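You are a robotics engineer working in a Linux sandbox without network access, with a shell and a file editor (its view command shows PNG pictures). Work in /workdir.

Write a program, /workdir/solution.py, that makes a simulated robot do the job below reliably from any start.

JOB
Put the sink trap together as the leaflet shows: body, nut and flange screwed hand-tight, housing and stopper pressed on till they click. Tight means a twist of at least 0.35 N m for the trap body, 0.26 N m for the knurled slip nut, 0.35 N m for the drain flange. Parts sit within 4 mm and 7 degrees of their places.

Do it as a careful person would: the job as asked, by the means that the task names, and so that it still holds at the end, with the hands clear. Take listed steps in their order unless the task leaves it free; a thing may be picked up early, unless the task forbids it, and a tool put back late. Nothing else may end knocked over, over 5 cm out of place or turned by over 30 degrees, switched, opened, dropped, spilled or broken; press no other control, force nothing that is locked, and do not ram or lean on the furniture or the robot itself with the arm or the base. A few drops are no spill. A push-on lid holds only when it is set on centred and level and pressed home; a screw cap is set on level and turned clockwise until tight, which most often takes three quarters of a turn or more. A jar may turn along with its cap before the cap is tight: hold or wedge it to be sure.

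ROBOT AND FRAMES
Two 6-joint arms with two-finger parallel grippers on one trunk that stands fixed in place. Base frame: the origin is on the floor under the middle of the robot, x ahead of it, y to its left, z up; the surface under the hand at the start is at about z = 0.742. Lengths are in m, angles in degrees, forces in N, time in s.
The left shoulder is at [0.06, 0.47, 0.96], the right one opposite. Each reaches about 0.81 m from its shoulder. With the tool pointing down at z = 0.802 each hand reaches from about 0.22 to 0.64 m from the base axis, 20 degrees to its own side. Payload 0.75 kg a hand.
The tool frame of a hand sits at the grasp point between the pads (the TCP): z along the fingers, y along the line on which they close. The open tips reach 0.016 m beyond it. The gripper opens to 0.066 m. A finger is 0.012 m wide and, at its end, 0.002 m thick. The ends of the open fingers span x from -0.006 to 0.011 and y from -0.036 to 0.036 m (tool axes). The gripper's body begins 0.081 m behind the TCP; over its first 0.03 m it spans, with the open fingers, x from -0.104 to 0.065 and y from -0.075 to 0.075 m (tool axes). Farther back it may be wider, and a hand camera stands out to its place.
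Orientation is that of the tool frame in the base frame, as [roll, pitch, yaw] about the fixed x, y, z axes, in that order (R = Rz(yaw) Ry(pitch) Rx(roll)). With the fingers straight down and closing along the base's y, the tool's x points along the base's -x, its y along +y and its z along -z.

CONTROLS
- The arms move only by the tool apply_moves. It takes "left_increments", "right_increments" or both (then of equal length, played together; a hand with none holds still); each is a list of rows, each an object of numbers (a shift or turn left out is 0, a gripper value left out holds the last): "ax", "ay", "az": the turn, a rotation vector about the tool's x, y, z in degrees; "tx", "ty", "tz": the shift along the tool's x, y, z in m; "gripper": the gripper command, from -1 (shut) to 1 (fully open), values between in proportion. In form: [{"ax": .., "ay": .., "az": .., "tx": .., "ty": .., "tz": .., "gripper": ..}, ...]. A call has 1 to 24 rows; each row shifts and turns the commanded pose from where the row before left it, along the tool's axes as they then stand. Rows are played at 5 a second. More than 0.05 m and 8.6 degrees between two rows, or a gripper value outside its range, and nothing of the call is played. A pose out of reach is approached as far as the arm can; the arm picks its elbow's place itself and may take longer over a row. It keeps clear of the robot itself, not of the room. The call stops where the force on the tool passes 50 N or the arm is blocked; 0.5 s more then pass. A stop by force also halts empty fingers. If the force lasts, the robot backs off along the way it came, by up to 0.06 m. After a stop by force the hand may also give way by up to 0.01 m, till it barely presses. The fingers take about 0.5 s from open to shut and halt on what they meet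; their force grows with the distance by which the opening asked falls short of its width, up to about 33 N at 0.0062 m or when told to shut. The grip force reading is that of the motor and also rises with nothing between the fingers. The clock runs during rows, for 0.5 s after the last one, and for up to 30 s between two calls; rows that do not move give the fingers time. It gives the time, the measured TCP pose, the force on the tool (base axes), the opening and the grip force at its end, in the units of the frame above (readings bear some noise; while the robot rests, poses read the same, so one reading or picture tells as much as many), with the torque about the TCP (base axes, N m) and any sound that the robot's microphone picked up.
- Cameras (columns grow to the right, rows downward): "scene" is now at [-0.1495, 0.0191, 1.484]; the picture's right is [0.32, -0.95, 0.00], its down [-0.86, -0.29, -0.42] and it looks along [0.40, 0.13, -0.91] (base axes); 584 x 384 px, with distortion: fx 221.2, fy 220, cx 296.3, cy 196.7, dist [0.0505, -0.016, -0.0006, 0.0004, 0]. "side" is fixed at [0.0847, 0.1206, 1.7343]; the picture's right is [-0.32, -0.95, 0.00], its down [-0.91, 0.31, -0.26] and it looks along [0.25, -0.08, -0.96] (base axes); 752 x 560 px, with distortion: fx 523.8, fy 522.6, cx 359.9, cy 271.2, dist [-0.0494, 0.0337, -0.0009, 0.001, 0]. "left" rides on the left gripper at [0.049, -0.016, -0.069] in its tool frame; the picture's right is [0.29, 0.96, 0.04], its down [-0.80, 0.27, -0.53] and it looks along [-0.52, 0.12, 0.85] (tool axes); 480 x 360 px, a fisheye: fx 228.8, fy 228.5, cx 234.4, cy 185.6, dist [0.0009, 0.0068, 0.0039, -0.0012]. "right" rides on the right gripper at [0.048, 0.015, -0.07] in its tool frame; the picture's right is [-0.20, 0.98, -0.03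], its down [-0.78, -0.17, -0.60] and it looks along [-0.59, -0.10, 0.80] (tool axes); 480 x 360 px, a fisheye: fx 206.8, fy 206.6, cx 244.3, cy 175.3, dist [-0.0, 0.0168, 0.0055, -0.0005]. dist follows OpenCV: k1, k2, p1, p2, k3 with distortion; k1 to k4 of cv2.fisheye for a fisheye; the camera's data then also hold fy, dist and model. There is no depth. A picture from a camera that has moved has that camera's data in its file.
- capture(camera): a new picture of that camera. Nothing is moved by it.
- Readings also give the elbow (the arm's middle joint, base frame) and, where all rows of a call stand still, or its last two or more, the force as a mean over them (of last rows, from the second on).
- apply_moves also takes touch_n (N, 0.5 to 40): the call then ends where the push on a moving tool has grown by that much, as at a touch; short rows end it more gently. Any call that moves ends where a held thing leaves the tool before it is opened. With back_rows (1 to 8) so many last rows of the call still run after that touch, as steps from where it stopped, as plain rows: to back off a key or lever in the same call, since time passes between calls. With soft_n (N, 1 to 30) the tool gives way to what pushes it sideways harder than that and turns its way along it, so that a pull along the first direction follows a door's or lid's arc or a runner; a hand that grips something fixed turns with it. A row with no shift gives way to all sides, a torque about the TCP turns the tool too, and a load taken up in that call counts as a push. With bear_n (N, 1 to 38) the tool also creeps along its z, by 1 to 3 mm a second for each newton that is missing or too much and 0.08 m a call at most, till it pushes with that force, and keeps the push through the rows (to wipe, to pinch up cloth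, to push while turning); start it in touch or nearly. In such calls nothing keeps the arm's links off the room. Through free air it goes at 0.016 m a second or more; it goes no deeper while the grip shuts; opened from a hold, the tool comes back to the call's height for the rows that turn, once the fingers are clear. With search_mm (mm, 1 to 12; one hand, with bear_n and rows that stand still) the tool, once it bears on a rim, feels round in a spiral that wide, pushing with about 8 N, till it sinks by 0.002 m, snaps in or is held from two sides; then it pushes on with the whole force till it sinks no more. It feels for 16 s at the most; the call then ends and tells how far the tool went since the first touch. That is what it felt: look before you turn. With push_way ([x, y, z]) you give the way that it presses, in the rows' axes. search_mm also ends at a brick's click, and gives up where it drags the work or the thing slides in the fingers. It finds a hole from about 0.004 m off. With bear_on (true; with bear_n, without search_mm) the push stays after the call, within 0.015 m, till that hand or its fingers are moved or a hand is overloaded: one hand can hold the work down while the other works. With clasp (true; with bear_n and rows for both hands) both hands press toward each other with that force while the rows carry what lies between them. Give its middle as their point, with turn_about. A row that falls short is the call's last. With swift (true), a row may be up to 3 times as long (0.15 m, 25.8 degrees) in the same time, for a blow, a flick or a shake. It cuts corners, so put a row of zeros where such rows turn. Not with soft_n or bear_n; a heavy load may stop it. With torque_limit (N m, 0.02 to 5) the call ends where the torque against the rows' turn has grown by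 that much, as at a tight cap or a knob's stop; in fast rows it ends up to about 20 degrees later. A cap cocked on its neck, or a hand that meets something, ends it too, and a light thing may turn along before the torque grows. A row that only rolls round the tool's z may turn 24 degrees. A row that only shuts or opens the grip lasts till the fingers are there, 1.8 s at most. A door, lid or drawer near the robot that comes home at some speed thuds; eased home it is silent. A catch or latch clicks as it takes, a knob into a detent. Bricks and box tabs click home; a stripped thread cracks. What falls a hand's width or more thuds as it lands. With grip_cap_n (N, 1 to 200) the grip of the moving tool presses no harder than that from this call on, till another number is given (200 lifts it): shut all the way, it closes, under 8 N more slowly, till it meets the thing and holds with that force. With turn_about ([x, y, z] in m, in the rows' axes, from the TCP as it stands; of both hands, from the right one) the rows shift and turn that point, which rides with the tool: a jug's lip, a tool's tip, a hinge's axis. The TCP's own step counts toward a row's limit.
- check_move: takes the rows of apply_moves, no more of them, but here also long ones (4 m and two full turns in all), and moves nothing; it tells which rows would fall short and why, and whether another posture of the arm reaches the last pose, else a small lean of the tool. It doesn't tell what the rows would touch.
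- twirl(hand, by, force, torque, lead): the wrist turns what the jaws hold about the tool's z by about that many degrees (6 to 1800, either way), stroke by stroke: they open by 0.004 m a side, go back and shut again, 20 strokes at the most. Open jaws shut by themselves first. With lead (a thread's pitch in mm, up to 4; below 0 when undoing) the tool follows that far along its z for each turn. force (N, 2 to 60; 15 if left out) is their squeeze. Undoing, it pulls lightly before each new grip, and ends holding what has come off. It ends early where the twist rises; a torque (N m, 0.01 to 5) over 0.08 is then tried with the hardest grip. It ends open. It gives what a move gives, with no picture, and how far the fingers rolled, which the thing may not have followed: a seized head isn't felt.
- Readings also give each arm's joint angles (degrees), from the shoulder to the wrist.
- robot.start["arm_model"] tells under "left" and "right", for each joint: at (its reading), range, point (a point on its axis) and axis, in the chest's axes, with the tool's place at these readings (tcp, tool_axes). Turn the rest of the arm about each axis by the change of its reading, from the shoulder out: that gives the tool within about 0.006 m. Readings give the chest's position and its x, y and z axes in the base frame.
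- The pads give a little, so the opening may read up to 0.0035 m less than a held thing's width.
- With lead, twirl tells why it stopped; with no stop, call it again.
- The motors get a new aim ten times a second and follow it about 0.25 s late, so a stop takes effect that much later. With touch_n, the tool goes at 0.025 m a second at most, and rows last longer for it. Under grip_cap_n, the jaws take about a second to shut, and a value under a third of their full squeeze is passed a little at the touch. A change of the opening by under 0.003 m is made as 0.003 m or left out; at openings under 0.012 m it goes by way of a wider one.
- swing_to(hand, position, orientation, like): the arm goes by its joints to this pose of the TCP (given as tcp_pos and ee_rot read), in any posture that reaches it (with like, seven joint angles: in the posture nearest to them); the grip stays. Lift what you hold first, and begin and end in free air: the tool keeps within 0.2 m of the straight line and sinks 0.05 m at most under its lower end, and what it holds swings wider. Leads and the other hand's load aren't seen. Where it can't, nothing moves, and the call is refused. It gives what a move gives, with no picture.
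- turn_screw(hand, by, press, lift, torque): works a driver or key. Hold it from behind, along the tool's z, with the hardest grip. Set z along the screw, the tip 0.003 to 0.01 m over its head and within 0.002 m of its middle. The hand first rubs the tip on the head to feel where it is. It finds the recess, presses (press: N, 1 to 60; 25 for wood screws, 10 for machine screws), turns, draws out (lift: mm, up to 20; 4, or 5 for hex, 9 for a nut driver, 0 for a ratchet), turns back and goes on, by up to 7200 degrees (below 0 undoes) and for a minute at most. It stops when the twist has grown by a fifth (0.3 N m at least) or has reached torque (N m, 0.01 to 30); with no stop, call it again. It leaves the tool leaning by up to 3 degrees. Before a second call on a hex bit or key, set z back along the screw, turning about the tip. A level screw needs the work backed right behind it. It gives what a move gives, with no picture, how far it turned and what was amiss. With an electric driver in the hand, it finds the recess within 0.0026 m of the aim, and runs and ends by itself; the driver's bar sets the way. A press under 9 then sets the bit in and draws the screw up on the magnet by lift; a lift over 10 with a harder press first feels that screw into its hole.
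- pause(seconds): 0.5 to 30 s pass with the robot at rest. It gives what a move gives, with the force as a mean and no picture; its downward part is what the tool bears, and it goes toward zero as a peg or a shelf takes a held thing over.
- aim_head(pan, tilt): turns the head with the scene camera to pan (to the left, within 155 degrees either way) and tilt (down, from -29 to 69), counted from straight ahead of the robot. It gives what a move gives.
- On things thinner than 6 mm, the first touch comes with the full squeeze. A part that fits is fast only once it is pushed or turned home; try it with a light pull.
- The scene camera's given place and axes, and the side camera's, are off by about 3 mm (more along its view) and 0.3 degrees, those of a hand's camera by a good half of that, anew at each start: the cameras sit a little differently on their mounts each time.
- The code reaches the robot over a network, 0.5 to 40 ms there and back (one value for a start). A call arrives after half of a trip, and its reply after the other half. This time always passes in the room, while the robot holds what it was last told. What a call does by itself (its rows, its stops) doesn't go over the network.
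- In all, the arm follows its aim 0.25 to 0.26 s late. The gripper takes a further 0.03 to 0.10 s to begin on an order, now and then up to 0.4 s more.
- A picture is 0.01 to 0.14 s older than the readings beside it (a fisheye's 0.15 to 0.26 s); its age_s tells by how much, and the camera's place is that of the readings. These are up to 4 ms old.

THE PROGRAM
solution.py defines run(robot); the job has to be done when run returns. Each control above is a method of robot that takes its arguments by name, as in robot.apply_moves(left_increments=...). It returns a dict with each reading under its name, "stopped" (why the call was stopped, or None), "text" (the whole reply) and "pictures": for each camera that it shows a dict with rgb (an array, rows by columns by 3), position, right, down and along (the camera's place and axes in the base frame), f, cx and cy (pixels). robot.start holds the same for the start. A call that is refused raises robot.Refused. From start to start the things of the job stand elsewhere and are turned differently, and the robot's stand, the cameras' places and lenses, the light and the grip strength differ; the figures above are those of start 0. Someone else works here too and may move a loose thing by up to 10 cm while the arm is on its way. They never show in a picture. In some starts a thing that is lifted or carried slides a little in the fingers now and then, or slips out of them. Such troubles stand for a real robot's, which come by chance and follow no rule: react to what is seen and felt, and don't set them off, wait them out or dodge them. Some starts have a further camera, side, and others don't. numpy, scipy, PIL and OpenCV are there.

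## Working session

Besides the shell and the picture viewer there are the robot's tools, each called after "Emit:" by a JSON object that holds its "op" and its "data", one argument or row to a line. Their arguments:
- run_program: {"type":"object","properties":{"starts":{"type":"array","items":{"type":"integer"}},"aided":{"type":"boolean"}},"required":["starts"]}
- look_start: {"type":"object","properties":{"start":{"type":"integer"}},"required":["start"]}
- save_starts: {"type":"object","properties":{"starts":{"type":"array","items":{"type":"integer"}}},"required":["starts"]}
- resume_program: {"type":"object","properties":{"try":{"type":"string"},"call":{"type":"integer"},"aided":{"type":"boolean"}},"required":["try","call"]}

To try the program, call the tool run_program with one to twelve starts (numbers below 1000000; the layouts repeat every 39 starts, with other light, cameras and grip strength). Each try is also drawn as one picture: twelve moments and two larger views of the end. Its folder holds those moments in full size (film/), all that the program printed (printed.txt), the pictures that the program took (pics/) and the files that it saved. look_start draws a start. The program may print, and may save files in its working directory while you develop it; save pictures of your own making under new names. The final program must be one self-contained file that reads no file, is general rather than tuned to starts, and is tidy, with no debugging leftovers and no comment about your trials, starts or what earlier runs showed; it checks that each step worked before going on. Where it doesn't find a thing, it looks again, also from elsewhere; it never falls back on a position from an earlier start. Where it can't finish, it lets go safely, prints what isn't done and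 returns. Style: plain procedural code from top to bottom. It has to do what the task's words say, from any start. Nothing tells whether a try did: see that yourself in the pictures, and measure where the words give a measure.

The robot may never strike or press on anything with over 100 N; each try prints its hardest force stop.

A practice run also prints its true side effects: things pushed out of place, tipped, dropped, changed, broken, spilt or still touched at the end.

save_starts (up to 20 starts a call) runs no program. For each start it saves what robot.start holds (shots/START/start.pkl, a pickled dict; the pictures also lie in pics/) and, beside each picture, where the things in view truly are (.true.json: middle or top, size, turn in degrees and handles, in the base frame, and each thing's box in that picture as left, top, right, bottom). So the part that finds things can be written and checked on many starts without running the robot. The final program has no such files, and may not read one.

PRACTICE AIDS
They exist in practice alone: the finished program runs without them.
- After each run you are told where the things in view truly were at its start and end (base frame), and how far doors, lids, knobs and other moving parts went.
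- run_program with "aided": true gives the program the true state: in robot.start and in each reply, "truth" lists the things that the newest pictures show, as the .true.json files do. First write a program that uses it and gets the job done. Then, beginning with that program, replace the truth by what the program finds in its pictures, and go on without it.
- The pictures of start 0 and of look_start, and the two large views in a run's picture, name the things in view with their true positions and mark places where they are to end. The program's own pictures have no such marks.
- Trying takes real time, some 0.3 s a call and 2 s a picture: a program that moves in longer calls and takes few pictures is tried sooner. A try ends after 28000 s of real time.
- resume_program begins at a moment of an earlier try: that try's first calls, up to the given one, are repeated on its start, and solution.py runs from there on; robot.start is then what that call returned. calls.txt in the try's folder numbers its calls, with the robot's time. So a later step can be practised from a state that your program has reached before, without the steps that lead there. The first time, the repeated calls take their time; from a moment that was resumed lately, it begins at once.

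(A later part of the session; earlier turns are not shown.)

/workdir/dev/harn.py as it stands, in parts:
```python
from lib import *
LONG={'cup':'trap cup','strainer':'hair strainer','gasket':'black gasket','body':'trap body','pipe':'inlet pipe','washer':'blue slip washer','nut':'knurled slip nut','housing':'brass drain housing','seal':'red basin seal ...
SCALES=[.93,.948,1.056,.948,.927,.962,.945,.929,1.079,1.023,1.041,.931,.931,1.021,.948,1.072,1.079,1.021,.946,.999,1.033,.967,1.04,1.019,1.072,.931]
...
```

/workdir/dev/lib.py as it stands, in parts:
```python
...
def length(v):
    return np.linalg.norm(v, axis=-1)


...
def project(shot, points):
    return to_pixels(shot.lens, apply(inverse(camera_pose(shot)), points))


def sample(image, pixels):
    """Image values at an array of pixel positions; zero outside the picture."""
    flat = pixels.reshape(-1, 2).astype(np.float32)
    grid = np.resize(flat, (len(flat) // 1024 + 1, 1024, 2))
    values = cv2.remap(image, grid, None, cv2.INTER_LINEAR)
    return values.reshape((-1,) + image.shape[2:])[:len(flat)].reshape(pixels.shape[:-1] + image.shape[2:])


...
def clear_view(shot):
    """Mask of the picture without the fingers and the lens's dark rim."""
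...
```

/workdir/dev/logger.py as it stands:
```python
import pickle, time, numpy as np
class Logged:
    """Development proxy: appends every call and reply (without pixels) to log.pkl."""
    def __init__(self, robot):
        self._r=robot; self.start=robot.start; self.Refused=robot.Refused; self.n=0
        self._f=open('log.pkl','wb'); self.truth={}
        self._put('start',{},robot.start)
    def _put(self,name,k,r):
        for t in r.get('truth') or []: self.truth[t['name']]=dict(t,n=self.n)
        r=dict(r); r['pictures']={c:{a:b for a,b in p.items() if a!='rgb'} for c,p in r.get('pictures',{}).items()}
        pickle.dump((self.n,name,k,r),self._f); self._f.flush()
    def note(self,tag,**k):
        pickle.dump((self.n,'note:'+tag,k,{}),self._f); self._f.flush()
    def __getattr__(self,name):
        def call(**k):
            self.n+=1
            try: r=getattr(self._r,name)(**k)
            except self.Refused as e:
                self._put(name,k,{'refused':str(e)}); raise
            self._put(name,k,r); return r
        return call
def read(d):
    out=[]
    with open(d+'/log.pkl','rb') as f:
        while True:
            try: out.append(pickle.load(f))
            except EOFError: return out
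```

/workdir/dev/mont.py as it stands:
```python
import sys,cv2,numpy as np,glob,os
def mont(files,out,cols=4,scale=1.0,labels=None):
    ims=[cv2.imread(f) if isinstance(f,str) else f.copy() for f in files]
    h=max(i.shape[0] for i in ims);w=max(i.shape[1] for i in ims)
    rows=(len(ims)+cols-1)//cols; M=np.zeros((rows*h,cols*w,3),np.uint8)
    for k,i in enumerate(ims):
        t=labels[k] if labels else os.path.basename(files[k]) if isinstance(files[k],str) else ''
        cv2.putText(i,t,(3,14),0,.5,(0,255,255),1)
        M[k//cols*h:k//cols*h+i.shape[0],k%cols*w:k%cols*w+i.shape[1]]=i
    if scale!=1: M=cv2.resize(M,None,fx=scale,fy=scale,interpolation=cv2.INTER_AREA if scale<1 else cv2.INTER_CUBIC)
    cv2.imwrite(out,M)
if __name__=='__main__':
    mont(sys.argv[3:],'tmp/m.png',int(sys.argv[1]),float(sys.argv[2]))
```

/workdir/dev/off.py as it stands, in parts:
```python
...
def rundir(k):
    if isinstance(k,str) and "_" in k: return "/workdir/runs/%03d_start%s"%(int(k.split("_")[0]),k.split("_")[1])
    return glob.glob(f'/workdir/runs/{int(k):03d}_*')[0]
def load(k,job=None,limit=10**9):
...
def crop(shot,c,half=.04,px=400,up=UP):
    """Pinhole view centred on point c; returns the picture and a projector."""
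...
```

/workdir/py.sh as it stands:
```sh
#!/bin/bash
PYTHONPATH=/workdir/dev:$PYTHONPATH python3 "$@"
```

```bash
cd /workdir; grep -v ' down \|found' runs/035_start3/trace.txt | sed -n 1,150p | cut -c1-190
```

```text
88 ===== take cup left 10.0 315.0 330.0 0.82 | z 342.8 gap 65.9 F [ 0.60 -0.40 -2.10] Mz -0.01 
92 fit cup x1  score 0.58 moved [ 0.98 -0.02 -0.06] tilt [ 0.00  0.00] z -0.4 | err [ 0.98 -0.02 -0.16] ttilt 0 yaw 173.0
113 shut w 51.3 | z 21.2 gap 50.0 F [-0.70  0.85  2.62] Mz 0.00 
115 fit cup x1 held score 0.52 moved [ 1.14  0.22 -0.12] tilt [ 0.34 -0.03] z 24.7 | err [ 1.55  0.04 -0.29] ttilt 0 yaw 173.0
115 fit cup x1 held score 0.53 moved [ 1.16  0.16 -0.15] tilt [ 0.34  0.03] z 24.7 | err [ 1.57 -0.00 -0.32] ttilt 0 yaw 173.0
117 fit cup x1 held score 0.60 moved [ 0.23 -0.04 -0.03] tilt [ 0.15 -0.03] z 35.0 | err [ 0.97 -0.77 -0.51] ttilt 0 yaw -172.0
117 fit cup x1 held score 0.61 moved [ 0.55 -0.13 -0.14] tilt [-0.09  0.02] z 34.9 | err [ 1.18 -0.85 -0.62] ttilt 0 yaw -172.0
  true cup [ 400.00   66.00  743.31] yaw -172.0 tilt 0 @ 129
129 ===== take strainer left 20.0 300.0 315.0 1.08 | z 74.8 gap 65.2 F [-0.10 -0.20 -2.20] Mz -0.03 
132 fit strainer x1  score 0.58 moved [ 0.92 -0.60 -0.02] tilt [-0.00  0.00] z 0.9 | err [ 2.20 -0.32  0.64] ttilt 0 yaw -40.0
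148 shut w 12.2 | z 43.8 gap 10.8 F [-3.69  5.29  0.80] Mz -0.05 
150 fit strainer x1 held score 0.48 moved [ 0.52 -0.07 -0.22] tilt [-0.24  0.32] z 30.0 | err [ 2.20 -0.80  0.24] ttilt 1 yaw -40.0
150 fit strainer x1 held score 0.50 moved [ 1.45 -1.17 -1.39] tilt [-1.24  1.07] z 28.7 | err [ 2.67 -1.56 -0.93] ttilt 1 yaw -40.0
154 fit strainer x1 held score 0.51 moved [ 0.19  0.08 -0.12] tilt [ 2.35 -2.97] z 72.1 | err [-0.67  0.51  0.19] ttilt 5 yaw -29.0
154 fit strainer x1 held score 0.52 moved [ 0.89 -0.45 -0.91] tilt [ 1.41 -2.47] z 71.3 | err [-0.40  0.21 -0.57] ttilt 5 yaw -29.0
154 fit cup x1  score 0.56 moved [-0.71  0.56 -0.21] tilt [ 0.00 -0.00] z -0.2 | err [ 0.74 -0.41  0.02] ttilt 0 yaw -172.0
154 fit cup x1  score 0.57 moved [ 0.03 -0.04 -0.18] tilt [ 0.00 -0.00] z -0.4 | err [ 0.77 -0.45 -0.16] ttilt 0 yaw -172.0
163 fit strainer x1 held score 0.56 moved [ 0.33  0.03 -0.12] tilt [ 0.12 -0.17] z 54.5 | err [ 0.33 -0.28  0.51] ttilt 1 yaw -25.0
163 fit strainer x1 held score 0.58 moved [ 1.08 -0.47 -0.71] tilt [-0.93  0.30] z 53.8 | err [ 0.60 -0.56 -0.08] ttilt 1 yaw -25.0
177 rests 0.66 | z 51.4 gap 10.4 F [ 0.20  1.50  6.30] Mz 0.04 
  true cup [ 400.00   66.00  743.31] yaw -172.0 tilt 0 @ 179
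  true strainer [ 1.05  0.00  7.83] yaw -24.0 tilt 0 @ 179
179 ===== take gasket left 0.0 330.0 330.0 0.61 | z 88.3 gap 26.6 F [ 0.90 -0.40 -2.70] Mz 0.01 
182 fit gasket x1  score 0.46 moved [ 0.93 -0.06  0.06] tilt [-0.00  0.00] z 5.9 | err [-1.94 -1.45 -2.42] ttilt 0 yaw -92.0
193 shut w 3.6 | z 6.4 gap 2.9 F [-1.35  0.23  6.63] Mz -0.02 
195 fit gasket x1 held score 0.68 moved [ 0.67 -0.03  0.42] tilt [ 0.10  2.41] z 31.7 | err [-2.23 -1.23 -1.96] ttilt 1 yaw -92.0
195 fit gasket x1 held score 0.69 moved [ 0.57  0.29  1.48] tilt [-1.35  1.34] z 32.8 | err [-2.36 -0.93 -0.89] ttilt 1 yaw -92.0
199 fit gasket x1 held score 0.78 moved [-0.18  0.39  0.25] tilt [-17.67  23.61] z 82.7 | err [ 1.42 -1.30 -1.16] ttilt 0 yaw -112.0
199 fit gasket x1 held score 0.79 moved [-0.28  0.64  0.50] tilt [-18.10  23.29] z 83.0 | err [ 1.41 -1.19 -0.81] ttilt 0 yaw -112.0
199 fit cup x1  score 0.62 moved [ 0.42 -0.35 -0.19] tilt [-0.00 -0.00] z -0.6 | err [ 1.19 -0.80 -0.35] ttilt 0 yaw -172.0
199 fit cup x1  score 0.62 moved [ 0.05 -0.01 -0.14] tilt [ 0.00 -0.00] z -0.7 | err [ 1.24 -0.81 -0.49] ttilt 0 yaw -172.0
208 fit gasket x1 held score 0.62 moved [-0.06  0.04  0.12] tilt [-4.04 -7.17] z 58.6 | err [ 0.54 -1.13 -0.38] ttilt 9 yaw -91.0
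208 fit gasket x1 held score 0.62 moved [-0.17  0.14  0.73] tilt [-4.40 -7.99] z 59.3 | err [ 0.41 -1.04  0.23] ttilt 9 yaw -91.0
215 rests -0.34 | z 51.2 gap 2.9 F [ 0.20  1.40  5.90] Mz 0.02 
222 fit cup x1  score 0.44 moved [-0.93 -1.91  0.01] tilt [ 0.00  0.00] z -0.7 | err [ 0.31 -1.72 -0.48] ttilt 0 yaw -172.0
222 fit cup x1  score 0.46 moved [-0.06  0.03  0.01] tilt [ 0.00  0.00] z -0.7 | err [ 0.25 -1.68 -0.48] ttilt 0 yaw -172.0
238 reached 38.7 | z 52.8 gap 46.1 F [-0.70  2.40  9.30] Mz 0.07 
238 ring felt 10.83 | z 52.8 gap 46.1 F [-0.70  2.40  9.30] Mz 0.07 
244 fit cup x1  score 0.45 moved [-0.01 -0.28 -0.08] tilt [ 0.00  0.00] z -0.8 | err [ 0.24 -1.96 -0.55] ttilt 0 yaw -172.0
244 fit cup x1  score 0.47 moved [ 0.14 -0.04 -0.06] tilt [ 0.00  0.00] z -0.9 | err [ 0.38 -2.01 -0.61] ttilt 0 yaw -172.0
259 reached 38.7 | z 48.8 gap 46.1 F [-3.50  3.60  6.90] Mz 0.06 
259 ring felt 6.98 | z 48.8 gap 46.1 F [-3.50  3.60  6.90] Mz 0.06 
266 fit cup x1  score 0.48 moved [ 0.03  0.19  0.00] tilt [-0.00  0.00] z -0.9 | err [ 0.41 -1.81 -0.61] ttilt 0 yaw -172.0
266 fit cup x1  score 0.49 moved [-0.06  0.07 -0.00] tilt [-0.00  0.00] z -0.9 | err [ 0.35 -1.74 -0.61] ttilt 0 yaw -172.0
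287 reached 38.7 | z 41.5 gap 46.1 F [ 2.40 -1.70 10.70] Mz 0.01 
287 ring felt -0.34 | z 41.5 gap 46.1 F [ 2.40 -1.70 10.70] Mz 0.01 
  true strainer [ 0.00 -1.05  7.83] yaw -25.0 tilt 0 @ 288
  true gasket [  0.00   0.00  45.56] yaw -94.0 tilt 13 @ 288
288 ===== take body right 30.0 45.0 60.0 1.49 | z 344.8 gap 65.9 F [ 1.40  0.10 -1.80] Mz -0.02 
294 fit body x1  score 0.43 moved [ 0.38  0.08 -0.07] tilt [ 0.00  0.00] z 0.1 | err [ 1.49  1.32  0.18] ttilt 0 yaw -4.0
309 shut w 38.0 | z 48.6 gap 35.6 F [-2.01 -1.81  2.37] Mz -0.01 
311 fit body x1 held score 0.46 moved [ 0.47  0.48 -0.46] tilt [ 0.49  0.75] z 19.1 | err [ 1.81  1.51  0.28] ttilt 0 yaw -3.0
311 fit body x1 held score 0.46 moved [ 0.60  0.50 -0.55] tilt [ 0.42  0.80] z 19.0 | err [ 1.91  1.56  0.19] ttilt 0 yaw -3.0
315 fit body x1 held score 0.48 moved [ 0.13  0.06 -0.15] tilt [  7.79  12.78] z 70.5 | err [ 0.70  0.40 -1.02] ttilt 0 yaw 10.0
315 fit body x1 held score 0.48 moved [ 0.13  0.08 -0.17] tilt [  7.80  12.77] z 70.5 | err [ 0.70  0.41 -1.03] ttilt 0 yaw 10.0
315 fit cup x1  score 0.53 moved [ 1.24  0.62 -0.06] tilt [-0.00  0.00] z -0.9 | err [ 0.59  0.88 -0.68] ttilt 0 yaw -171.0
315 fit cup x1  score 0.56 moved [ 0.05  0.07 -0.07] tilt [-0.00  0.00] z -1.0 | err [ 0.63  0.95 -0.74] ttilt 0 yaw -171.0
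325 fit body x1 held score 0.49 moved [-0.20 -0.19  0.07] tilt [ 0.13  0.06] z 54.4 | err [ 1.05  0.60 -1.21] ttilt 1 yaw 12.0
325 fit body x1 held score 0.49 moved [-0.22 -0.19  0.08] tilt [ 0.15  0.06] z 54.4 | err [ 1.04  0.59 -1.20] ttilt 1 yaw 12.0
329 rests 2.89 | z 100.3 gap 35.6 F [ 1.10  1.90  5.90] Mz 0.05 
334 fit body x1 held score 0.50 moved [-0.45  0.91  0.04] tilt [ 0.09 -1.53] z 67.5 | err [ 0.66  1.37 -0.96] ttilt 2 yaw 10.0
334 fit body x1 held score 0.50 moved [-0.50  0.95  0.06] tilt [ 0.16 -1.63] z 67.6 | err [ 0.64  1.38 -0.94] ttilt 2 yaw 10.0
334 fit cup x1  score 0.55 moved [-0.15 -0.16 -0.04] tilt [ 0.00  0.00] z -1.1 | err [ 0.49 -0.21 -0.79] ttilt 0 yaw -171.0
334 fit cup x1  score 0.55 moved [ 0.02  0.02 -0.04] tilt [ 0.00  0.00] z -1.1 | err [ 0.51 -0.19 -0.83] ttilt 0 yaw -171.0
343 fit body x1 held score 0.49 moved [-0.15 -0.19  0.19] tilt [ 0.27  0.42] z 53.9 | err [ 0.32  0.57 -0.67] ttilt 0 yaw 13.0
343 fit body x1 held score 0.49 moved [-0.17 -0.20  0.20] tilt [ 0.29  0.42] z 53.9 | err [ 0.31  0.56 -0.66] ttilt 0 yaw 13.0
347 rests 1.97 | z 98.9 gap 35.6 F [-3.30 -3.00  4.10] Mz -0.03 
352 fit body x1 held score 0.48 moved [ 0.39  0.55  0.05] tilt [-0.58 -2.33] z 72.1 | err [ 1.37  1.03 -1.47] ttilt 2 yaw 11.0
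352 fit body x1 held score 0.48 moved [ 0.41  0.56  0.07] tilt [-0.63 -2.37] z 72.1 | err [ 1.37  1.02 -1.45] ttilt 2 yaw 11.0
352 fit cup x1  score 0.51 moved [ 0.54  0.54 -0.05] tilt [-0.00  0.00] z -1.2 | err [ 1.05  0.35 -0.88] ttilt 0 yaw -173.0
352 fit cup x1  score 0.54 moved [ 0.06  0.09 -0.06] tilt [-0.00  0.00] z -1.2 | err [ 1.11  0.45 -0.94] ttilt 0 yaw -173.0
367 fit body x1 held score 0.51 moved [-0.16 -0.12  0.09] tilt [ 0.17  0.15] z 53.6 | err [ 0.41  1.15 -0.96] ttilt 0 yaw 13.0
367 fit body x1 held score 0.51 moved [-0.18 -0.12  0.10] tilt [ 0.20  0.14] z 53.6 | err [ 0.40  1.14 -0.95] ttilt 0 yaw 13.0
372 rests 0.36 | z 97.0 gap 35.3 F [-0.60 -0.80  4.40] Mz 0.02 
382 fit body x1  score 0.43 moved [-1.06 -1.14 -0.02] tilt [ 0.00 -0.00] z 48.0 | err [-0.14 -1.25 -1.33] ttilt 0 yaw 13.0
382 fit body x1  score 0.43 moved [ 0.05 -0.01 -0.15] tilt [ 0.00 -0.00] z 47.8 | err [-0.09 -1.27 -1.48] ttilt 0 yaw 13.0
396 reached 94.52 | z 93.2 gap 51.8 F [-0.40 -0.50  0.90] Mz -0.01 
397 shut w 38.0 | z 93.0 gap 36.4 F [-1.08  1.08  1.82] Mz 0.02 
398 bear 8 | z 92.7 gap 36.4 F [-2.21  2.07 14.37] Mz 0.04 
399 turn 45.0 -111.7 1.76 0.02 [ 400.73   67.60] | z 91.9 gap 36.4 F [-0.90  1.20 12.70] Mz 0.27 
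400 bear 0 | z 92.0 gap 36.4 F [ 2.13 -3.07  4.06] Mz 0.05 
408 fit body x1  score 0.46 moved [-0.43 -0.10 -0.04] tilt [ 0.00 -0.00] z 47.5 | err [-0.58 -1.38 -0.76] ttilt 0 yaw -28.0
408 fit body x1  score 0.46 moved [-0.00 -0.01 -0.26] tilt [ 0.00 -0.00] z 47.2 | err [-0.58 -1.39 -1.03] ttilt 0 yaw -28.0
424 reached 93.94 | z 92.4 gap 51.8 F [ 0.20  0.90  1.80] Mz 0.03 
425 shut w 38.0 | z 91.8 gap 35.3 F [ 0.60 -0.31  7.48] Mz 0.03 
426 bear 8 | z 91.6 gap 35.3 F [-3.38  3.98 15.09] Mz -0.02 
427 turn 90.0 -112.5 1.98 0.0 [ 403.64   67.82] | z 91.3 gap 35.3 F [-1.10  2.00 13.90] Mz 0.26 
428 bear 0 | z 91.4 gap 35.3 F [ 0.71 -1.19  4.85] Mz -0.04 
436 fit body x2  score 0.42 moved [-0.65  0.16  0.01] tilt [-0.00 -0.00] z 47.0 | err [-0.06 -0.67 -1.25] ttilt 0 yaw -71.0
436 fit body x1  score 0.43 moved [ 0.11 -0.04  0.09] tilt [-0.00  0.00] z 47.1 | err [ 0.05 -0.71 -1.17] ttilt 0 yaw -71.0
450 reached 93.78 | z 92.7 gap 51.8 F [ 0.50  1.30  0.80] Mz 0.03 
451 shut w 38.0 | z 92.3 gap 36.4 F [-1.78  2.60  2.70] Mz -0.04 
452 bear 8 | z 92.1 gap 36.4 F [-0.48  1.05 13.74] Mz 0.00 
453 turn 135.0 -112.12 1.86 0.01 [ 405.53   69.59] | z 91.2 gap 36.0 F [-0.10  1.20 13.60] Mz 0.24 
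454 turn 180.0 -67.42 2.16 -0.01 [ 406.21   69.21] | z 91.4 gap 35.3 F [ 2.10 -1.50 14.10] Mz 0.30 
455 bear 0 | z 91.6 gap 35.3 F [ 1.50 -1.60  3.66] Mz -0.04 
462 fit body x2  score 0.42 moved [ 0.15 -0.63  0.02] tilt [-0.00 -0.00] z 46.6 | err [ 0.01 -0.58 -1.62] ttilt 0 yaw -147.0
462 fit body x1  score 0.44 moved [ 0.00 -0.02  0.18] tilt [-0.00 -0.00] z 46.8 | err [ 0.01 -0.60 -1.44] ttilt 0 yaw -147.0
483 reached 93.47 | z 91.6 gap 51.8 F [-0.10  1.00  2.10] Mz 0.00 
484 shut w 38.0 | z 91.6 gap 35.3 F [-0.48  0.58  2.10] Mz 0.00 
485 bear 8 | z 91.2 gap 35.3 F [-0.08 -0.75 15.90] Mz 0.06 
486 turn 225.0 -111.92 1.99 0.03 [ 411.04   72.34] | z 91.5 gap 35.3 F [ 2.50 -1.60 14.30] Mz 0.31 
487 bear 0 | z 91.7 gap 35.3 F [ 0.59 -0.43  1.83] Mz -0.03 
495 fit body x2  score 0.40 moved [-0.10  0.01  0.09] tilt [ 0.00 -0.00] z 46.6 | err [-0.23 -0.79 -1.59] ttilt 0 yaw 169.0
495 fit body x1  score 0.42 moved [ 0.07 -0.05  0.56] tilt [-0.00  0.00] z 47.2 | err [-0.16 -0.85 -1.03] ttilt 0 yaw 169.0
509 reached 93.82 | z 92.5 gap 51.8 F [ 0.70  0.30  1.80] Mz -0.02 
510 shut w 38.0 | z 92.2 gap 36.4 F [ 0.08 -0.59  3.18] Mz 0.03 
511 bear 8 | z 91.9 gap 36.4 F [ 0.26 -0.67 15.04] Mz 0.02 
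512 turn 270.0 -111.9 1.94 0.02 [ 418.00   78.03] | z 91.3 gap 36.4 F [  0.00   1.90  14.80] Mz 0.27 
513 bear 0 | z 91.6 gap 36.4 F [-0.92  0.83 -0.06] Mz 0.01 
521 fit body x2  score 0.37 moved [ 1.32  1.12 -0.02] tilt [-0.00 -0.00] z 47.0 | err [ 1.89 -0.38 -1.29] ttilt 0 yaw 130.0
521 fit body x1  score 0.39 moved [ 0.01 -0.10 -0.32] tilt [ 0.00 -0.00] z 46.6 | err [ 1.90 -0.48 -1.61] ttilt 0 yaw 130.0
534 reached 93.23 | z 92.5 gap 51.8 F [-0.40  0.00  1.80] Mz 0.00 
535 shut w 38.0 | z 92.1 gap 35.6 F [-0.80  0.86  3.18] Mz -0.03 
536 bear 8 | z 91.7 gap 35.6 F [-0.72  0.05 15.90] Mz 0.06 
537 turn 315.0 -112.91 2.49 -0.01 [ 423.55   80.11] | z 91.5 gap 35.6 F [  0.40   0.30  14.50] Mz 0.30 
538 bear 0 | z 91.8 gap 35.6 F [-1.52  1.85 -0.58] Mz -0.03 
546 fit body x2  score 0.41 moved [ 0.00  2.17  0.13] tilt [ 0.00 -0.00] z 46.5 | err [-0.74 -1.04 -1.72] ttilt 0 yaw 87.0
546 fit body x1  score 0.44 moved [ 0.05  0.00  0.87] tilt [-0.00 -0.00] z 47.4 | err [-0.69 -1.04 -0.85] ttilt 0 yaw 87.0
560 reached 93.89 | z 92.9 gap 51.8 F [ 0.70 -0.50  1.00] Mz -0.02 
561 shut w 38.0 | z 92.8 gap 35.6 F [-0.46  0.48  3.94] Mz 0.01 
562 bear 8 | z 92.6 gap 35.6 F [  0.41   0.10  13.32] Mz -0.01 
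563 turn 360.0 -112.34 1.97 0.01 [ 429.62   86.91] | z 91.3 gap 35.3 F [  1.50   1.00  12.90] Mz 0.25 
564 turn 405.0 -67.09 1.73 0.01 [ 431.41   86.64] | z 91.5 gap 35.3 F [ 4.70 -3.70 14.30] Mz 0.23 
565 bear 0 | z 91.6 gap 35.3 F [ 0.90 -0.74  0.92] Mz 0.00 
572 fit body x2  score 0.41 moved [ 0.09  0.04  0.08] tilt [-0.00 -0.00] z 47.0 | err [ 0.44 -0.55 -1.25] ttilt 0 yaw 5.0
572 fit body x1  score 0.42 moved [ 0.03 -0.01  0.44] tilt [-0.00  0.00] z 47.5 | err [ 0.46 -0.56 -0.81] ttilt 0 yaw 5.0
585 reached 93.85 | z 93.3 gap 51.8 F [-2.70  3.20  2.00] Mz -0.04 
586 shut w 38.0 | z 93.1 gap 35.3 F [-2.38  3.18  1.43] Mz 0.01 
587 bear 8 | z 92.8 gap 35.3 F [ 0.49 -0.17 15.99] Mz 0.02 
588 turn 450.0 -112.73 2.54 0.02 [ 433.15   89.35] | z 92.8 gap 35.3 F [  0.00   1.80  15.20] Mz 0.34 
589 bear 0 | z 93.0 gap 35.3 F [ 0.63 -1.04  5.36] Mz -0.05 
597 fit body x2  score 0.44 moved [-0.48 -0.28  0.02] tilt [ 0.00  0.00] z 47.2 | err [-0.82 -1.03 -1.03] ttilt 0 yaw -37.0
597 fit body x1  score 0.46 moved [ 0.05 -0.01  0.09] tilt [ 0.00  0.00] z 47.3 | err [-0.77 -1.04 -0.94] ttilt 0 yaw -37.0
597 TROUBLE the body isn't screwed home ['add_part', 'screw']
  true cup [ 435.00   86.00  743.31] yaw -168.0 tilt 0 @ 598
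  true strainer [ 0.00  0.00  7.83] yaw -16.0 tilt 0 @ 598
  true gasket [  1.05   0.00  43.45] yaw -103.0 tilt 5 @ 598
  true body [  0.18   0.28  48.54] yaw -37.0 tilt 0 @ 598
  true pipe [ 128.46  161.10    0.08] yaw 4.0 tilt 0 @ 598
  true washer [-65.28 153.73   8.26] yaw 101.0 tilt 0 @ 598
  true nut [149.51 -74.76   0.15] yaw 119.0 tilt 0 @ 598
  true housing [-125.30  -14.74    0.18] yaw 29.0 tilt 0 @ 598
  true seal [-57.91  68.44   7.76] yaw -94.0 tilt 0 @ 598
  true flange [-157.94 -157.94   -6.61] yaw 36.0 tilt 0 @ 598
  true stopper [  10.53 -421.17   -4.95] yaw 37.0 tilt 0 @ 598
650 fit body x2  score 0.43 moved [-0.13 -0.63 -0.01] tilt [ 0.00  0.00] z 47.3 | err [-0.68 -0.98 -0.94] ttilt 0 yaw -37.0
650 fit body x1  score 0.44 moved [-0.08  0.03  0.13] tilt [ 0.00 -0.00] z 47.5 | err [-0.76 -0.96 -0.81] ttilt 0 yaw -37.0
673 reached 93.84 | z 92.7 gap 51.8 F [ 0.10 -0.70  2.10] Mz 0.00 
674 shut w 38.0 | z 92.5 gap 36.4 F [ 0.13  0.51  2.22] Mz 0.01 
```

```bash
cd /workdir && cat > tmp/r1.py <<'E'
from off import *
job=pickle.load(open('/workdir/runs/035_start3/state_88.pkl','rb')); job.truth={}
job,shots=load('35_3',job,limit=90); ims=[];lab=[]
for s in shots:
    if 205<s.n<370 or 598<s.n<645:
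        t=s.truth.get('black gasket'); c=np.array([.4,.066,.786] if s.n<400 else [.435,.086,.786])+job.off
        if sample(clear_view(s),project(s,c[None]))[0]>0 or s.n<400:
            ims.append(crop(s,c,.045,260)[0]); lab.append('%d %s'%(s.n,t and (t['centre'][2],t.get('tilt'),t['yaw'])))
mont(ims[:30],'/workdir/tmp/m.png',6,1,lab[:30])
E
./py.sh tmp/r1.py; awk '$1>=209 && $1<=288' runs/035_start3/trace.txt | grep down | cut -c1-140
```

```text
209   down want 2.0 miss [ 0.28  0.86  9.52] push 0.0 | z 59.4 gap 2.9 F [-0.50 -1.00  1.70] Mz 0.02 
210   down want 2.0 miss [ 0.28  1.45  7.93] push 0.2 | z 57.7 gap 2.9 F [ 0.70 -0.10  1.70] Mz 0.04 
211   down want 2.0 miss [ 0.08  0.90  5.93] push 0.1 | z 55.6 gap 2.9 F [ 0.40 -0.50  1.10] Mz 0.06 
212   down want 2.4 miss [-0.19  0.50  3.94] push 0.2 | z 53.5 gap 2.9 F [ 1.10 -0.50  1.30] Mz 0.03 
213   down want 2.0 miss [-0.72  0.74  1.84] push 0.1 | z 51.3 gap 2.9 F [-1.60  2.40  2.40] Mz 0.02 
214   down want 1.8 miss [-0.28  0.74  1.81] push 1.9 | z 51.3 gap 2.9 F [-1.40  2.30  4.40] Mz 0.05 
215   down want 1.8 miss [ 0.59  0.73  1.66] push 3.5 | z 51.2 gap 2.9 F [ 0.20  1.40  5.90] Mz 0.02 
227   down want 2.0 miss [-0.79  1.42 10.02] push 0.0 | z 75.3 gap 46.1 F [-0.90  1.20  1.90] Mz -0.01 
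228   down want 2.0 miss [-0.34  1.17  8.90] push 0.4 | z 74.1 gap 46.1 F [ 0.90 -0.30  1.50] Mz -0.02 
229   down want 2.0 miss [-0.53  1.19  6.62] push 0.1 | z 71.7 gap 46.1 F [ 0.00 -0.60  1.30] Mz 0.02 
230   down want 2.2 miss [-0.75  1.52  3.36] push 0.0 | z 68.2 gap 46.1 F [-2.40  1.30  1.80] Mz -0.02 
231   down want 2.0 miss [-0.95  1.44  1.29] push 0.0 | z 66.1 gap 46.1 F [-1.20  1.10  1.50] Mz 0.02 
232   down want 1.3 miss [-0.90  0.83 -0.31] push 0.0 | z 64.4 gap 46.1 F [-0.30  0.70  0.70] Mz -0.03 
233   down want 2.0 miss [-1.10  0.83 22.21] push 0.0 | z 61.4 gap 46.1 F [-1.30  1.20  1.70] Mz -0.01 
234   down want 2.0 miss [-0.54  0.52 20.80] push 0.3 | z 59.9 gap 46.1 F [ 0.30  0.80  1.50] Mz -0.01 
235   down want 2.0 miss [-0.74  0.35 19.01] push 0.3 | z 58.0 gap 46.1 F [-1.30  1.70  0.30] Mz 0.02 
236   down want 2.4 miss [-0.30  0.24 16.11] push 0.0 | z 54.9 gap 46.1 F [-1.40  1.50  1.70] Mz -0.01 
237   down want 3.6 miss [-0.14 -0.20 14.10] push 0.8 | z 52.8 gap 46.1 F [-2.50  2.30  3.40] Mz -0.01 
238   down want 2.0 miss [ 0.28 -0.41 14.09] push 2.8 | z 52.8 gap 46.1 F [-0.70  2.40  9.30] Mz 0.07 
248   down want 2.0 miss [ 0.06 -0.19  9.95] push 0.1 | z 75.2 gap 46.1 F [ 0.00 -1.10  1.40] Mz 0.02 
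249   down want 2.0 miss [-0.00 -0.42  8.55] push 0.4 | z 73.7 gap 46.1 F [ 0.20 -1.70  1.60] Mz 0.00 
250   down want 2.0 miss [ 0.12 -0.04  6.25] push 0.0 | z 71.3 gap 46.1 F [ 0.50 -1.30  1.70] Mz 0.01 
251   down want 2.2 miss [ 0.23 -0.03  4.18] push 0.1 | z 69.1 gap 46.1 F [ 0.80 -0.20  2.00] Mz -0.02 
252   down want 2.0 miss [-0.39  0.78  1.86] push 0.0 | z 66.7 gap 46.1 F [ 0.10 -0.90  1.70] Mz 0.01 
253   down want 1.9 miss [-0.17  0.69 -0.62] push 0.0 | z 64.1 gap 46.1 F [-0.10 -1.00  1.80] Mz -0.01 
254   down want 2.0 miss [-0.34  0.77 22.61] push 0.0 | z 61.6 gap 46.1 F [ 0.00  0.70  1.30] Mz -0.02 
255   down want 2.0 miss [  0.01   0.36  20.93] push 0.2 | z 59.9 gap 46.1 F [ 0.00 -0.40  1.30] Mz -0.03 
256   down want 2.0 miss [-0.40  0.68 18.73] push 0.0 | z 57.5 gap 46.1 F [ 0.70  0.50  1.30] Mz -0.01 
257   down want 2.5 miss [-0.79  0.91 14.83] push 0.0 | z 53.4 gap 46.1 F [-0.60  2.10  1.60] Mz -0.02 
258   down want 4.0 miss [-1.49  1.25 10.84] push 0.0 | z 49.2 gap 46.1 F [-0.50  1.00  0.90] Mz 0.04 
259   down want 4.3 miss [-0.92  0.65 10.43] push 3.9 | z 48.8 gap 46.1 F [-3.50  3.60  6.90] Mz 0.06 
271   down want 2.0 miss [-0.58  1.00 11.33] push 0.0 | z 76.6 gap 46.1 F [-0.50 -0.40  1.40] Mz 0.00 
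272   down want 2.0 miss [-0.84  0.30  8.15] push 0.0 | z 73.3 gap 46.1 F [-0.30  0.10  1.40] Mz 0.01 
273   down want 2.3 miss [-0.74  0.30  6.07] push 0.1 | z 71.1 gap 46.1 F [-0.40  0.50  0.80] Mz 0.01 
274   down want 2.4 miss [-0.63  0.22  3.08] push 0.0 | z 67.9 gap 46.1 F [-1.40  1.60  1.20] Mz 0.03 
275   down want 2.0 miss [-0.28 -0.11  1.38] push 0.1 | z 66.2 gap 46.1 F [-1.50  0.00  2.20] Mz 0.00 
276   down want 1.4 miss [-0.34 -0.53 -0.31] push 0.0 | z 64.4 gap 46.1 F [-1.10  0.50  2.00] Mz 0.00 
277   down want 2.0 miss [ 0.11 -1.03 24.71] push 1.5 | z 63.8 gap 46.1 F [ 0.10  0.40  1.40] Mz 0.02 
278   down want 2.0 miss [-0.39  0.40 21.21] push 0.0 | z 60.2 gap 46.1 F [ 1.10 -1.40  1.50] Mz 0.02 
279   down want 2.0 miss [-0.38  0.50 20.60] push 1.4 | z 59.5 gap 46.1 F [-0.40  0.10  1.80] Mz 0.05 
280   down want 2.0 miss [-0.82  1.12 16.14] push 0.0 | z 54.8 gap 46.1 F [-1.20  1.70  0.50] Mz 0.05 
281   down want 3.6 miss [-0.14  0.49 14.24] push 0.9 | z 52.8 gap 46.1 F [-1.80  0.60  1.60] Mz 0.02 
282   down want 4.4 miss [  0.46   1.10  10.07] push 0.5 | z 48.4 gap 46.4 F [-2.20  2.30  2.00] Mz 0.02 
283   down want 4.0 miss [ 0.83  0.50  6.17] push 0.3 | z 44.3 gap 46.1 F [-1.70  2.50  1.90] Mz -0.02 
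284   down want 2.5 miss [ 1.40  0.06  5.86] push 2.5 | z 44.0 gap 46.1 F [-2.00  1.80  2.90] Mz -0.01 
285   down want 2.0 miss [ 1.85 -1.20  5.41] push 4.0 | z 43.5 gap 46.1 F [-0.70  1.90  5.20] Mz 0.01 
286   down want 2.0 miss [ 2.22 -1.21  3.78] push 2.2 | z 41.8 gap 46.1 F [ 1.10 -1.40  5.60] Mz 0.00 
287   down want 2.0 miss [ 2.69 -1.66  3.48] push 3.9 | z 41.5 gap 46.1 F [ 2.40 -1.70 10.70] Mz 0.01 
```

View /workdir/tmp/m.png

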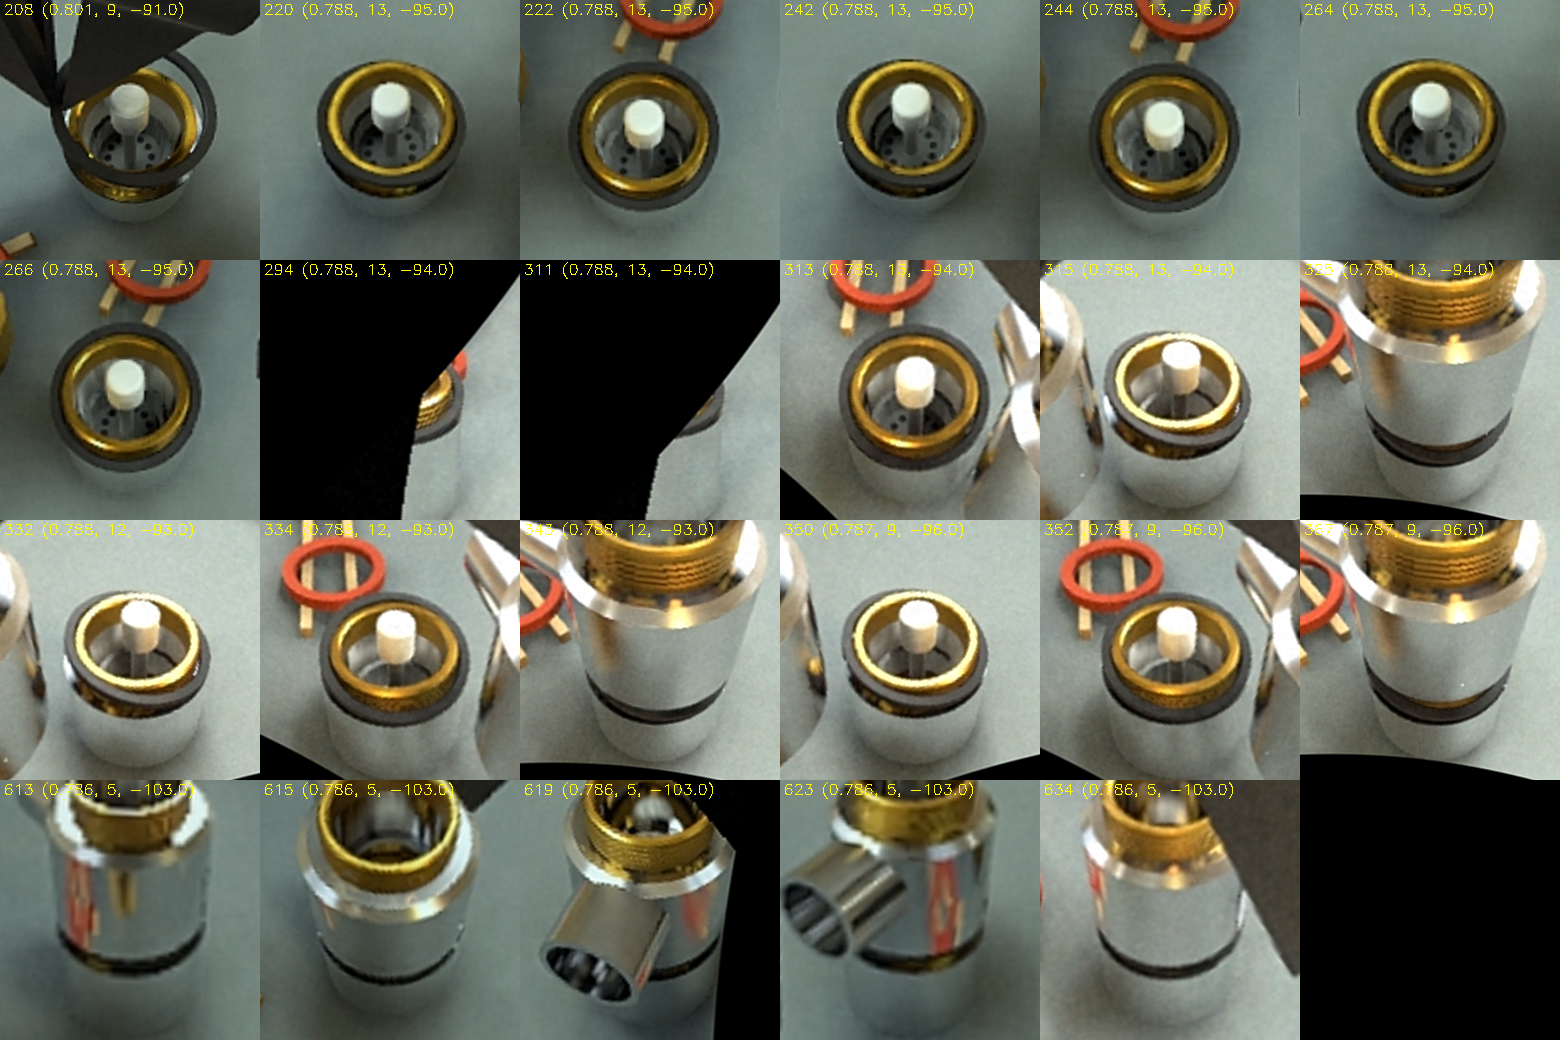

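```bash
cd /workdir && for r in 033_start5 033_start10 033_start1; do echo == $r; awk '/take gasket/{f=1} /take body/{f=0} f' runs/$r/trace.txt | awk '/rests/{g=1} g' | tail -n 16 | cut -c1-150; done; cat > tmp/r2.py <<'E'
from off import *
for k in ('33_5','33_10','33_1','32_2','32_5','32_10','35_3'):
    last=None; out=[]
    for n,name,kw,r in read(rundir(k)):
        T={t['name']:t for t in r.get('truth') or []}
        if 'black gasket' in T and 'trap cup' in T:
            g,c=T['black gasket'],T['trap cup']
            if length(np.subtract(g['centre'],c['centre'])[:2])<.01:
                v=(round((g['centre'][2]-c['centre'][2])*1000),g.get('tilt'),int((g['yaw']-c['yaw'])%360))
                if v!=last: out.append('%d:%s'%(n,v)); last=v
    print(k,*out[:22])
print(g)
E
./py.sh tmp/r2.py
```

```text
== 033_start5
234   down want 2.0 miss [-0.68 -0.16  2.30] push 0.1 | z 67.3 gap 46.9 F [-0.10 -0.50  1.40] Mz 0.03 
235   down want 2.0 miss [-0.49 -0.15  0.39] push 0.1 | z 65.3 gap 46.9 F [ 0.20 -0.40  0.70] Mz 0.02 
236   down want 2.0 miss [-0.02 -0.31 24.81] push 0.3 | z 63.9 gap 46.9 F [-0.10 -0.80  1.40] Mz 0.01 
237   down want 2.0 miss [-0.09 -0.42 21.79] push 0.0 | z 60.7 gap 46.9 F [ 0.30  0.50  1.30] Mz 0.02 
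238   down want 2.0 miss [-0.03 -0.40 19.57] push 0.0 | z 58.4 gap 46.9 F [ 0.00  0.70  1.80] Mz 0.06 
239   down want 2.7 miss [ 0.13 -0.18 16.95] push 0.0 | z 55.7 gap 46.9 F [ 0.20  0.30  1.80] Mz 0.04 
240   down want 3.7 miss [  0.61   0.52  14.56] push 0.7 | z 53.2 gap 46.7 F [-0.20 -0.10  3.20] Mz 0.02 
241   down want 4.7 miss [  0.45   0.58  10.13] push 0.5 | z 48.6 gap 46.9 F [ 0.70  0.50  3.60] Mz 0.03 
242   down want 4.1 miss [ 0.50  0.80  6.82] push 0.6 | z 45.2 gap 46.9 F [ 0.40 -0.30  5.80] Mz 0.03 
243   down want 2.0 miss [ 0.55  0.85  4.72] push 0.2 | z 43.0 gap 46.9 F [ 1.10 -1.40  9.00] Mz 0.01 
244   down want 2.0 miss [ 0.65  0.96  4.71] push 2.2 | z 43.0 gap 47.1 F [-0.20 -1.00 11.70] Mz 0.01 
244 reached 38.7 | z 43.0 gap 47.1 F [-0.20 -1.00 11.70] Mz 0.01 
244 ring felt 0.88 | z 43.0 gap 47.1 F [-0.20 -1.00 11.70] Mz 0.01 
  true cup [ 315.00 -108.00  735.93] yaw -56.0 tilt 0 @ 245
  true strainer [ 0.00  0.00  7.68] yaw -65.0 tilt 0 @ 245
  true gasket [  0.00   0.00  40.06] yaw 101.0 tilt 1 @ 245
== 033_start10
233   down want 1.8 miss [-0.39 -0.59  0.85] push 0.4 | z 65.8 gap 50.8 F [-0.20 -0.90  1.60] Mz -0.01 
234   down want 1.2 miss [-0.28 -0.61  0.25] push 0.5 | z 65.2 gap 50.8 F [-0.40 -0.30  1.90] Mz 0.04 
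235   down want 2.0 miss [ 0.29 -0.38 26.38] push 0.0 | z 63.3 gap 50.8 F [ 1.00 -0.80  1.50] Mz 0.00 
236   down want 2.0 miss [  0.17   1.17  23.32] push 0.0 | z 60.4 gap 50.8 F [ 0.10 -0.20  2.30] Mz 0.01 
237   down want 2.0 miss [-0.16  1.50 21.13] push 0.0 | z 58.3 gap 50.8 F [ 0.70  0.30  0.60] Mz -0.02 
238   down want 2.9 miss [  0.29   0.83  18.41] push 0.1 | z 55.7 gap 50.8 F [ 0.60  0.10  1.90] Mz -0.01 
239   down want 4.0 miss [  0.42   0.34  14.90] push 0.3 | z 52.3 gap 50.8 F [-0.20 -0.80  1.50] Mz 0.02 
240   down want 5.4 miss [-0.18 -0.66  9.61] push 0.2 | z 47.3 gap 50.8 F [ 1.70  0.60  1.10] Mz 0.03 
241   down want 3.8 miss [-0.46 -0.54  6.12] push 0.3 | z 43.9 gap 50.8 F [ 0.80 -0.10  1.20] Mz 0.03 
242   down want 2.4 miss [-0.37 -0.21  4.61] push 0.6 | z 42.5 gap 50.8 F [ 0.40 -0.90  1.30] Mz 0.02 
243   down want 2.0 miss [-0.22 -0.40  4.59] push 2.6 | z 42.5 gap 50.9 F [-0.60  1.50  6.90] Mz -0.03 
243 reached 38.7 | z 42.5 gap 50.9 F [-0.60  1.50  6.90] Mz -0.03 
243 ring felt 0.39 | z 42.5 gap 50.9 F [-0.60  1.50  6.90] Mz -0.03 
  true cup [ 355.00   55.00  743.79] yaw -94.0 tilt 0 @ 244
  true strainer [-0.96  0.96  8.86] yaw 99.0 tilt 0 @ 244
  true gasket [  0.00   0.00  39.79] yaw 43.0 tilt 0 @ 244
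== 033_start1
242   down want 2.0 miss [-0.53 -0.89 21.02] push 0.0 | z 59.8 gap 45.9 F [-0.10  0.30  2.10] Mz 0.00 
243   down want 2.0 miss [-0.76 -1.02 19.23] push 0.1 | z 57.9 gap 45.9 F [-1.00  0.10  0.70] Mz -0.02 
244   down want 2.6 miss [-0.11 -0.39 17.01] push 0.3 | z 55.6 gap 45.9 F [-0.10  0.20  1.50] Mz -0.03 
245   down want 3.5 miss [  0.47   0.33  15.18] push 1.0 | z 53.6 gap 45.9 F [ 0.90 -1.20  3.10] Mz 0.00 
246   down want 4.3 miss [  0.64   0.47  11.77] push 0.9 | z 50.1 gap 45.9 F [ 0.00 -1.30  4.50] Mz -0.01 
247   down want 2.0 miss [  0.40   0.77  10.37] push 0.8 | z 48.6 gap 45.9 F [-0.60  0.40  6.40] Mz 0.01 
248   down want 2.0 miss [  0.51   0.90  10.17] push 2.6 | z 48.4 gap 45.9 F [-0.80 -0.20  7.30] Mz -0.02 
249   down want 2.0 miss [ 0.40  0.79  8.85] push 1.6 | z 47.0 gap 45.9 F [ 0.40  0.70  8.20] Mz 0.01 
250   down want 2.0 miss [ 0.67  1.02  7.95] push 2.7 | z 46.0 gap 45.9 F [-0.10 -0.20  7.80] Mz 0.04 
251   down want 2.0 miss [ 0.64  0.71  6.03] push 1.4 | z 44.0 gap 45.9 F [ 0.70  2.40  8.10] Mz 0.03 
252   down want 2.0 miss [ 0.34  0.75  4.63] push 1.0 | z 42.6 gap 45.9 F [  2.00   2.60  14.50] Mz -0.01 
252 reached 38.7 | z 42.6 gap 45.9 F [  2.00   2.60  14.50] Mz -0.01 
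252 ring felt 0.86 | z 42.6 gap 45.9 F [  2.00   2.60  14.50] Mz -0.01 
  true cup [380.00 -61.00 744.25] yaw 129.0 tilt 0 @ 253
  true strainer [ 1.05 -1.05  8.85] yaw 12.0 tilt 0 @ 253
  true gasket [  1.05   0.00  40.26] yaw 122.0 tilt 1 @ 253
33_5 198:(45, 7, 138) 202:(59, 9, 157) 203:(42, 9, 157) 204:(39, 9, 157) 205:(38, 9, 157) 206:(36, 9, 157) 207:(35, 9, 157) 208:(33, 9, 157) 209:(30, 9, 157) 211:(28, 9, 157) 212:(27, 9, 157) 213:(25, 9, 157) 214:(22, 9, 157) 215:(22, 8, 157) 217:(22, 7, 157) 218:(22, 8, 157) 240:(22, 6, 157) 241:(20, 1, 157) 242:(17, 0, 157) 243:(15, 1, 157) 307:(15, 0, 157) 308:(15, 1, 157)
33_10 201:(63, 10, 138) 202:(48, 10, 139) 203:(46, 10, 139) 204:(44, 10, 139) 205:(42, 10, 139) 206:(39, 10, 139) 207:(37, 10, 139) 208:(36, 10, 139) 209:(34, 10, 139) 211:(32, 10, 139) 212:(30, 10, 139) 213:(28, 9, 139) 214:(27, 9, 139) 215:(26, 8, 139) 217:(16, 0, 137) 282:(17, 1, 137) 284:(16, 0, 137) 307:(17, 1, 137) 308:(16, 0, 137) 309:(16, 1, 137) 310:(16, 1, 138) 311:(16, 0, 138)
33_1 207:(62, 8, 353) 208:(46, 8, 352) 209:(43, 8, 352) 210:(42, 8, 352) 211:(40, 8, 352) 212:(38, 8, 352) 213:(36, 8, 352) 214:(34, 8, 352) 216:(30, 8, 353) 217:(28, 8, 353) 218:(27, 8, 353) 219:(25, 8, 353) 220:(23, 9, 353) 221:(23, 8, 353) 223:(22, 9, 353) 245:(21, 8, 353) 246:(21, 2, 353) 247:(21, 1, 353) 249:(19, 1, 353) 251:(17, 1, 353) 252:(15, 1, 353) 289:(15, 2, 353)
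32_2 201:(51, 4, 260) 205:(55, 9, 271) 206:(44, 9, 271) 207:(43, 9, 271) 208:(42, 9, 271) 209:(38, 9, 271) 210:(36, 9, 271) 213:(34, 9, 271) 214:(32, 9, 271) 215:(30, 9, 271) 216:(28, 9, 271) 217:(25, 9, 271) 220:(25, 9, 272) 245:(25, 8, 272) 246:(24, 7, 271)
32_5 205:(44, 8, 92) 209:(53, 9, 112) 210:(46, 8, 112) 211:(45, 9, 112) 212:(43, 9, 112) 213:(41, 9, 112) 214:(40, 9, 112) 216:(39, 9, 112) 217:(37, 9, 112) 218:(36, 9, 112) 220:(33, 9, 112) 222:(32, 9, 112) 223:(30, 9, 112) 225:(29, 9, 112) 227:(30, 9, 112) 229:(28, 9, 112) 231:(25, 9, 112) 233:(54, 9, 111) 234:(47, 8, 92) 238:(52, 9, 112) 239:(41, 9, 112) 240:(40, 9, 112)
32_10 203:(88, 30, 157) 204:(62, 30, 156) 208:(57, 10, 141) 209:(47, 10, 140) 210:(45, 10, 140) 211:(44, 10, 140) 213:(42, 10, 140) 214:(40, 10, 141) 215:(38, 10, 141) 216:(36, 10, 141) 218:(33, 10, 141) 219:(32, 10, 141) 220:(29, 10, 141) 221:(28, 10, 141) 222:(27, 9, 140) 223:(26, 9, 140) 225:(22, 12, 141) 252:(23, 11, 141) 253:(22, 10, 140) 254:(22, 11, 141)
35_3 200:(61, 9, 81) 201:(44, 9, 81) 202:(42, 9, 81) 203:(40, 9, 81) 204:(39, 9, 81) 205:(37, 9, 81) 206:(34, 9, 81) 207:(33, 9, 81) 209:(31, 9, 81) 210:(29, 9, 81) 211:(27, 9, 81) 212:(25, 9, 81) 213:(23, 8, 81) 216:(23, 8, 80) 217:(20, 13, 77) 282:(20, 12, 77) 283:(20, 12, 78) 284:(20, 13, 78) 285:(20, 15, 77) 287:(20, 16, 77) 288:(20, 13, 77) 326:(20, 12, 77)
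{'name': 'black gasket', 'centre': [0.505, 0.166, 0.786], 'size': [0.051, 0.051, 0.003], 'yaw': 24.0, 'tilt': 5, 'foot_top_z': [0.782, 0.79]}
```

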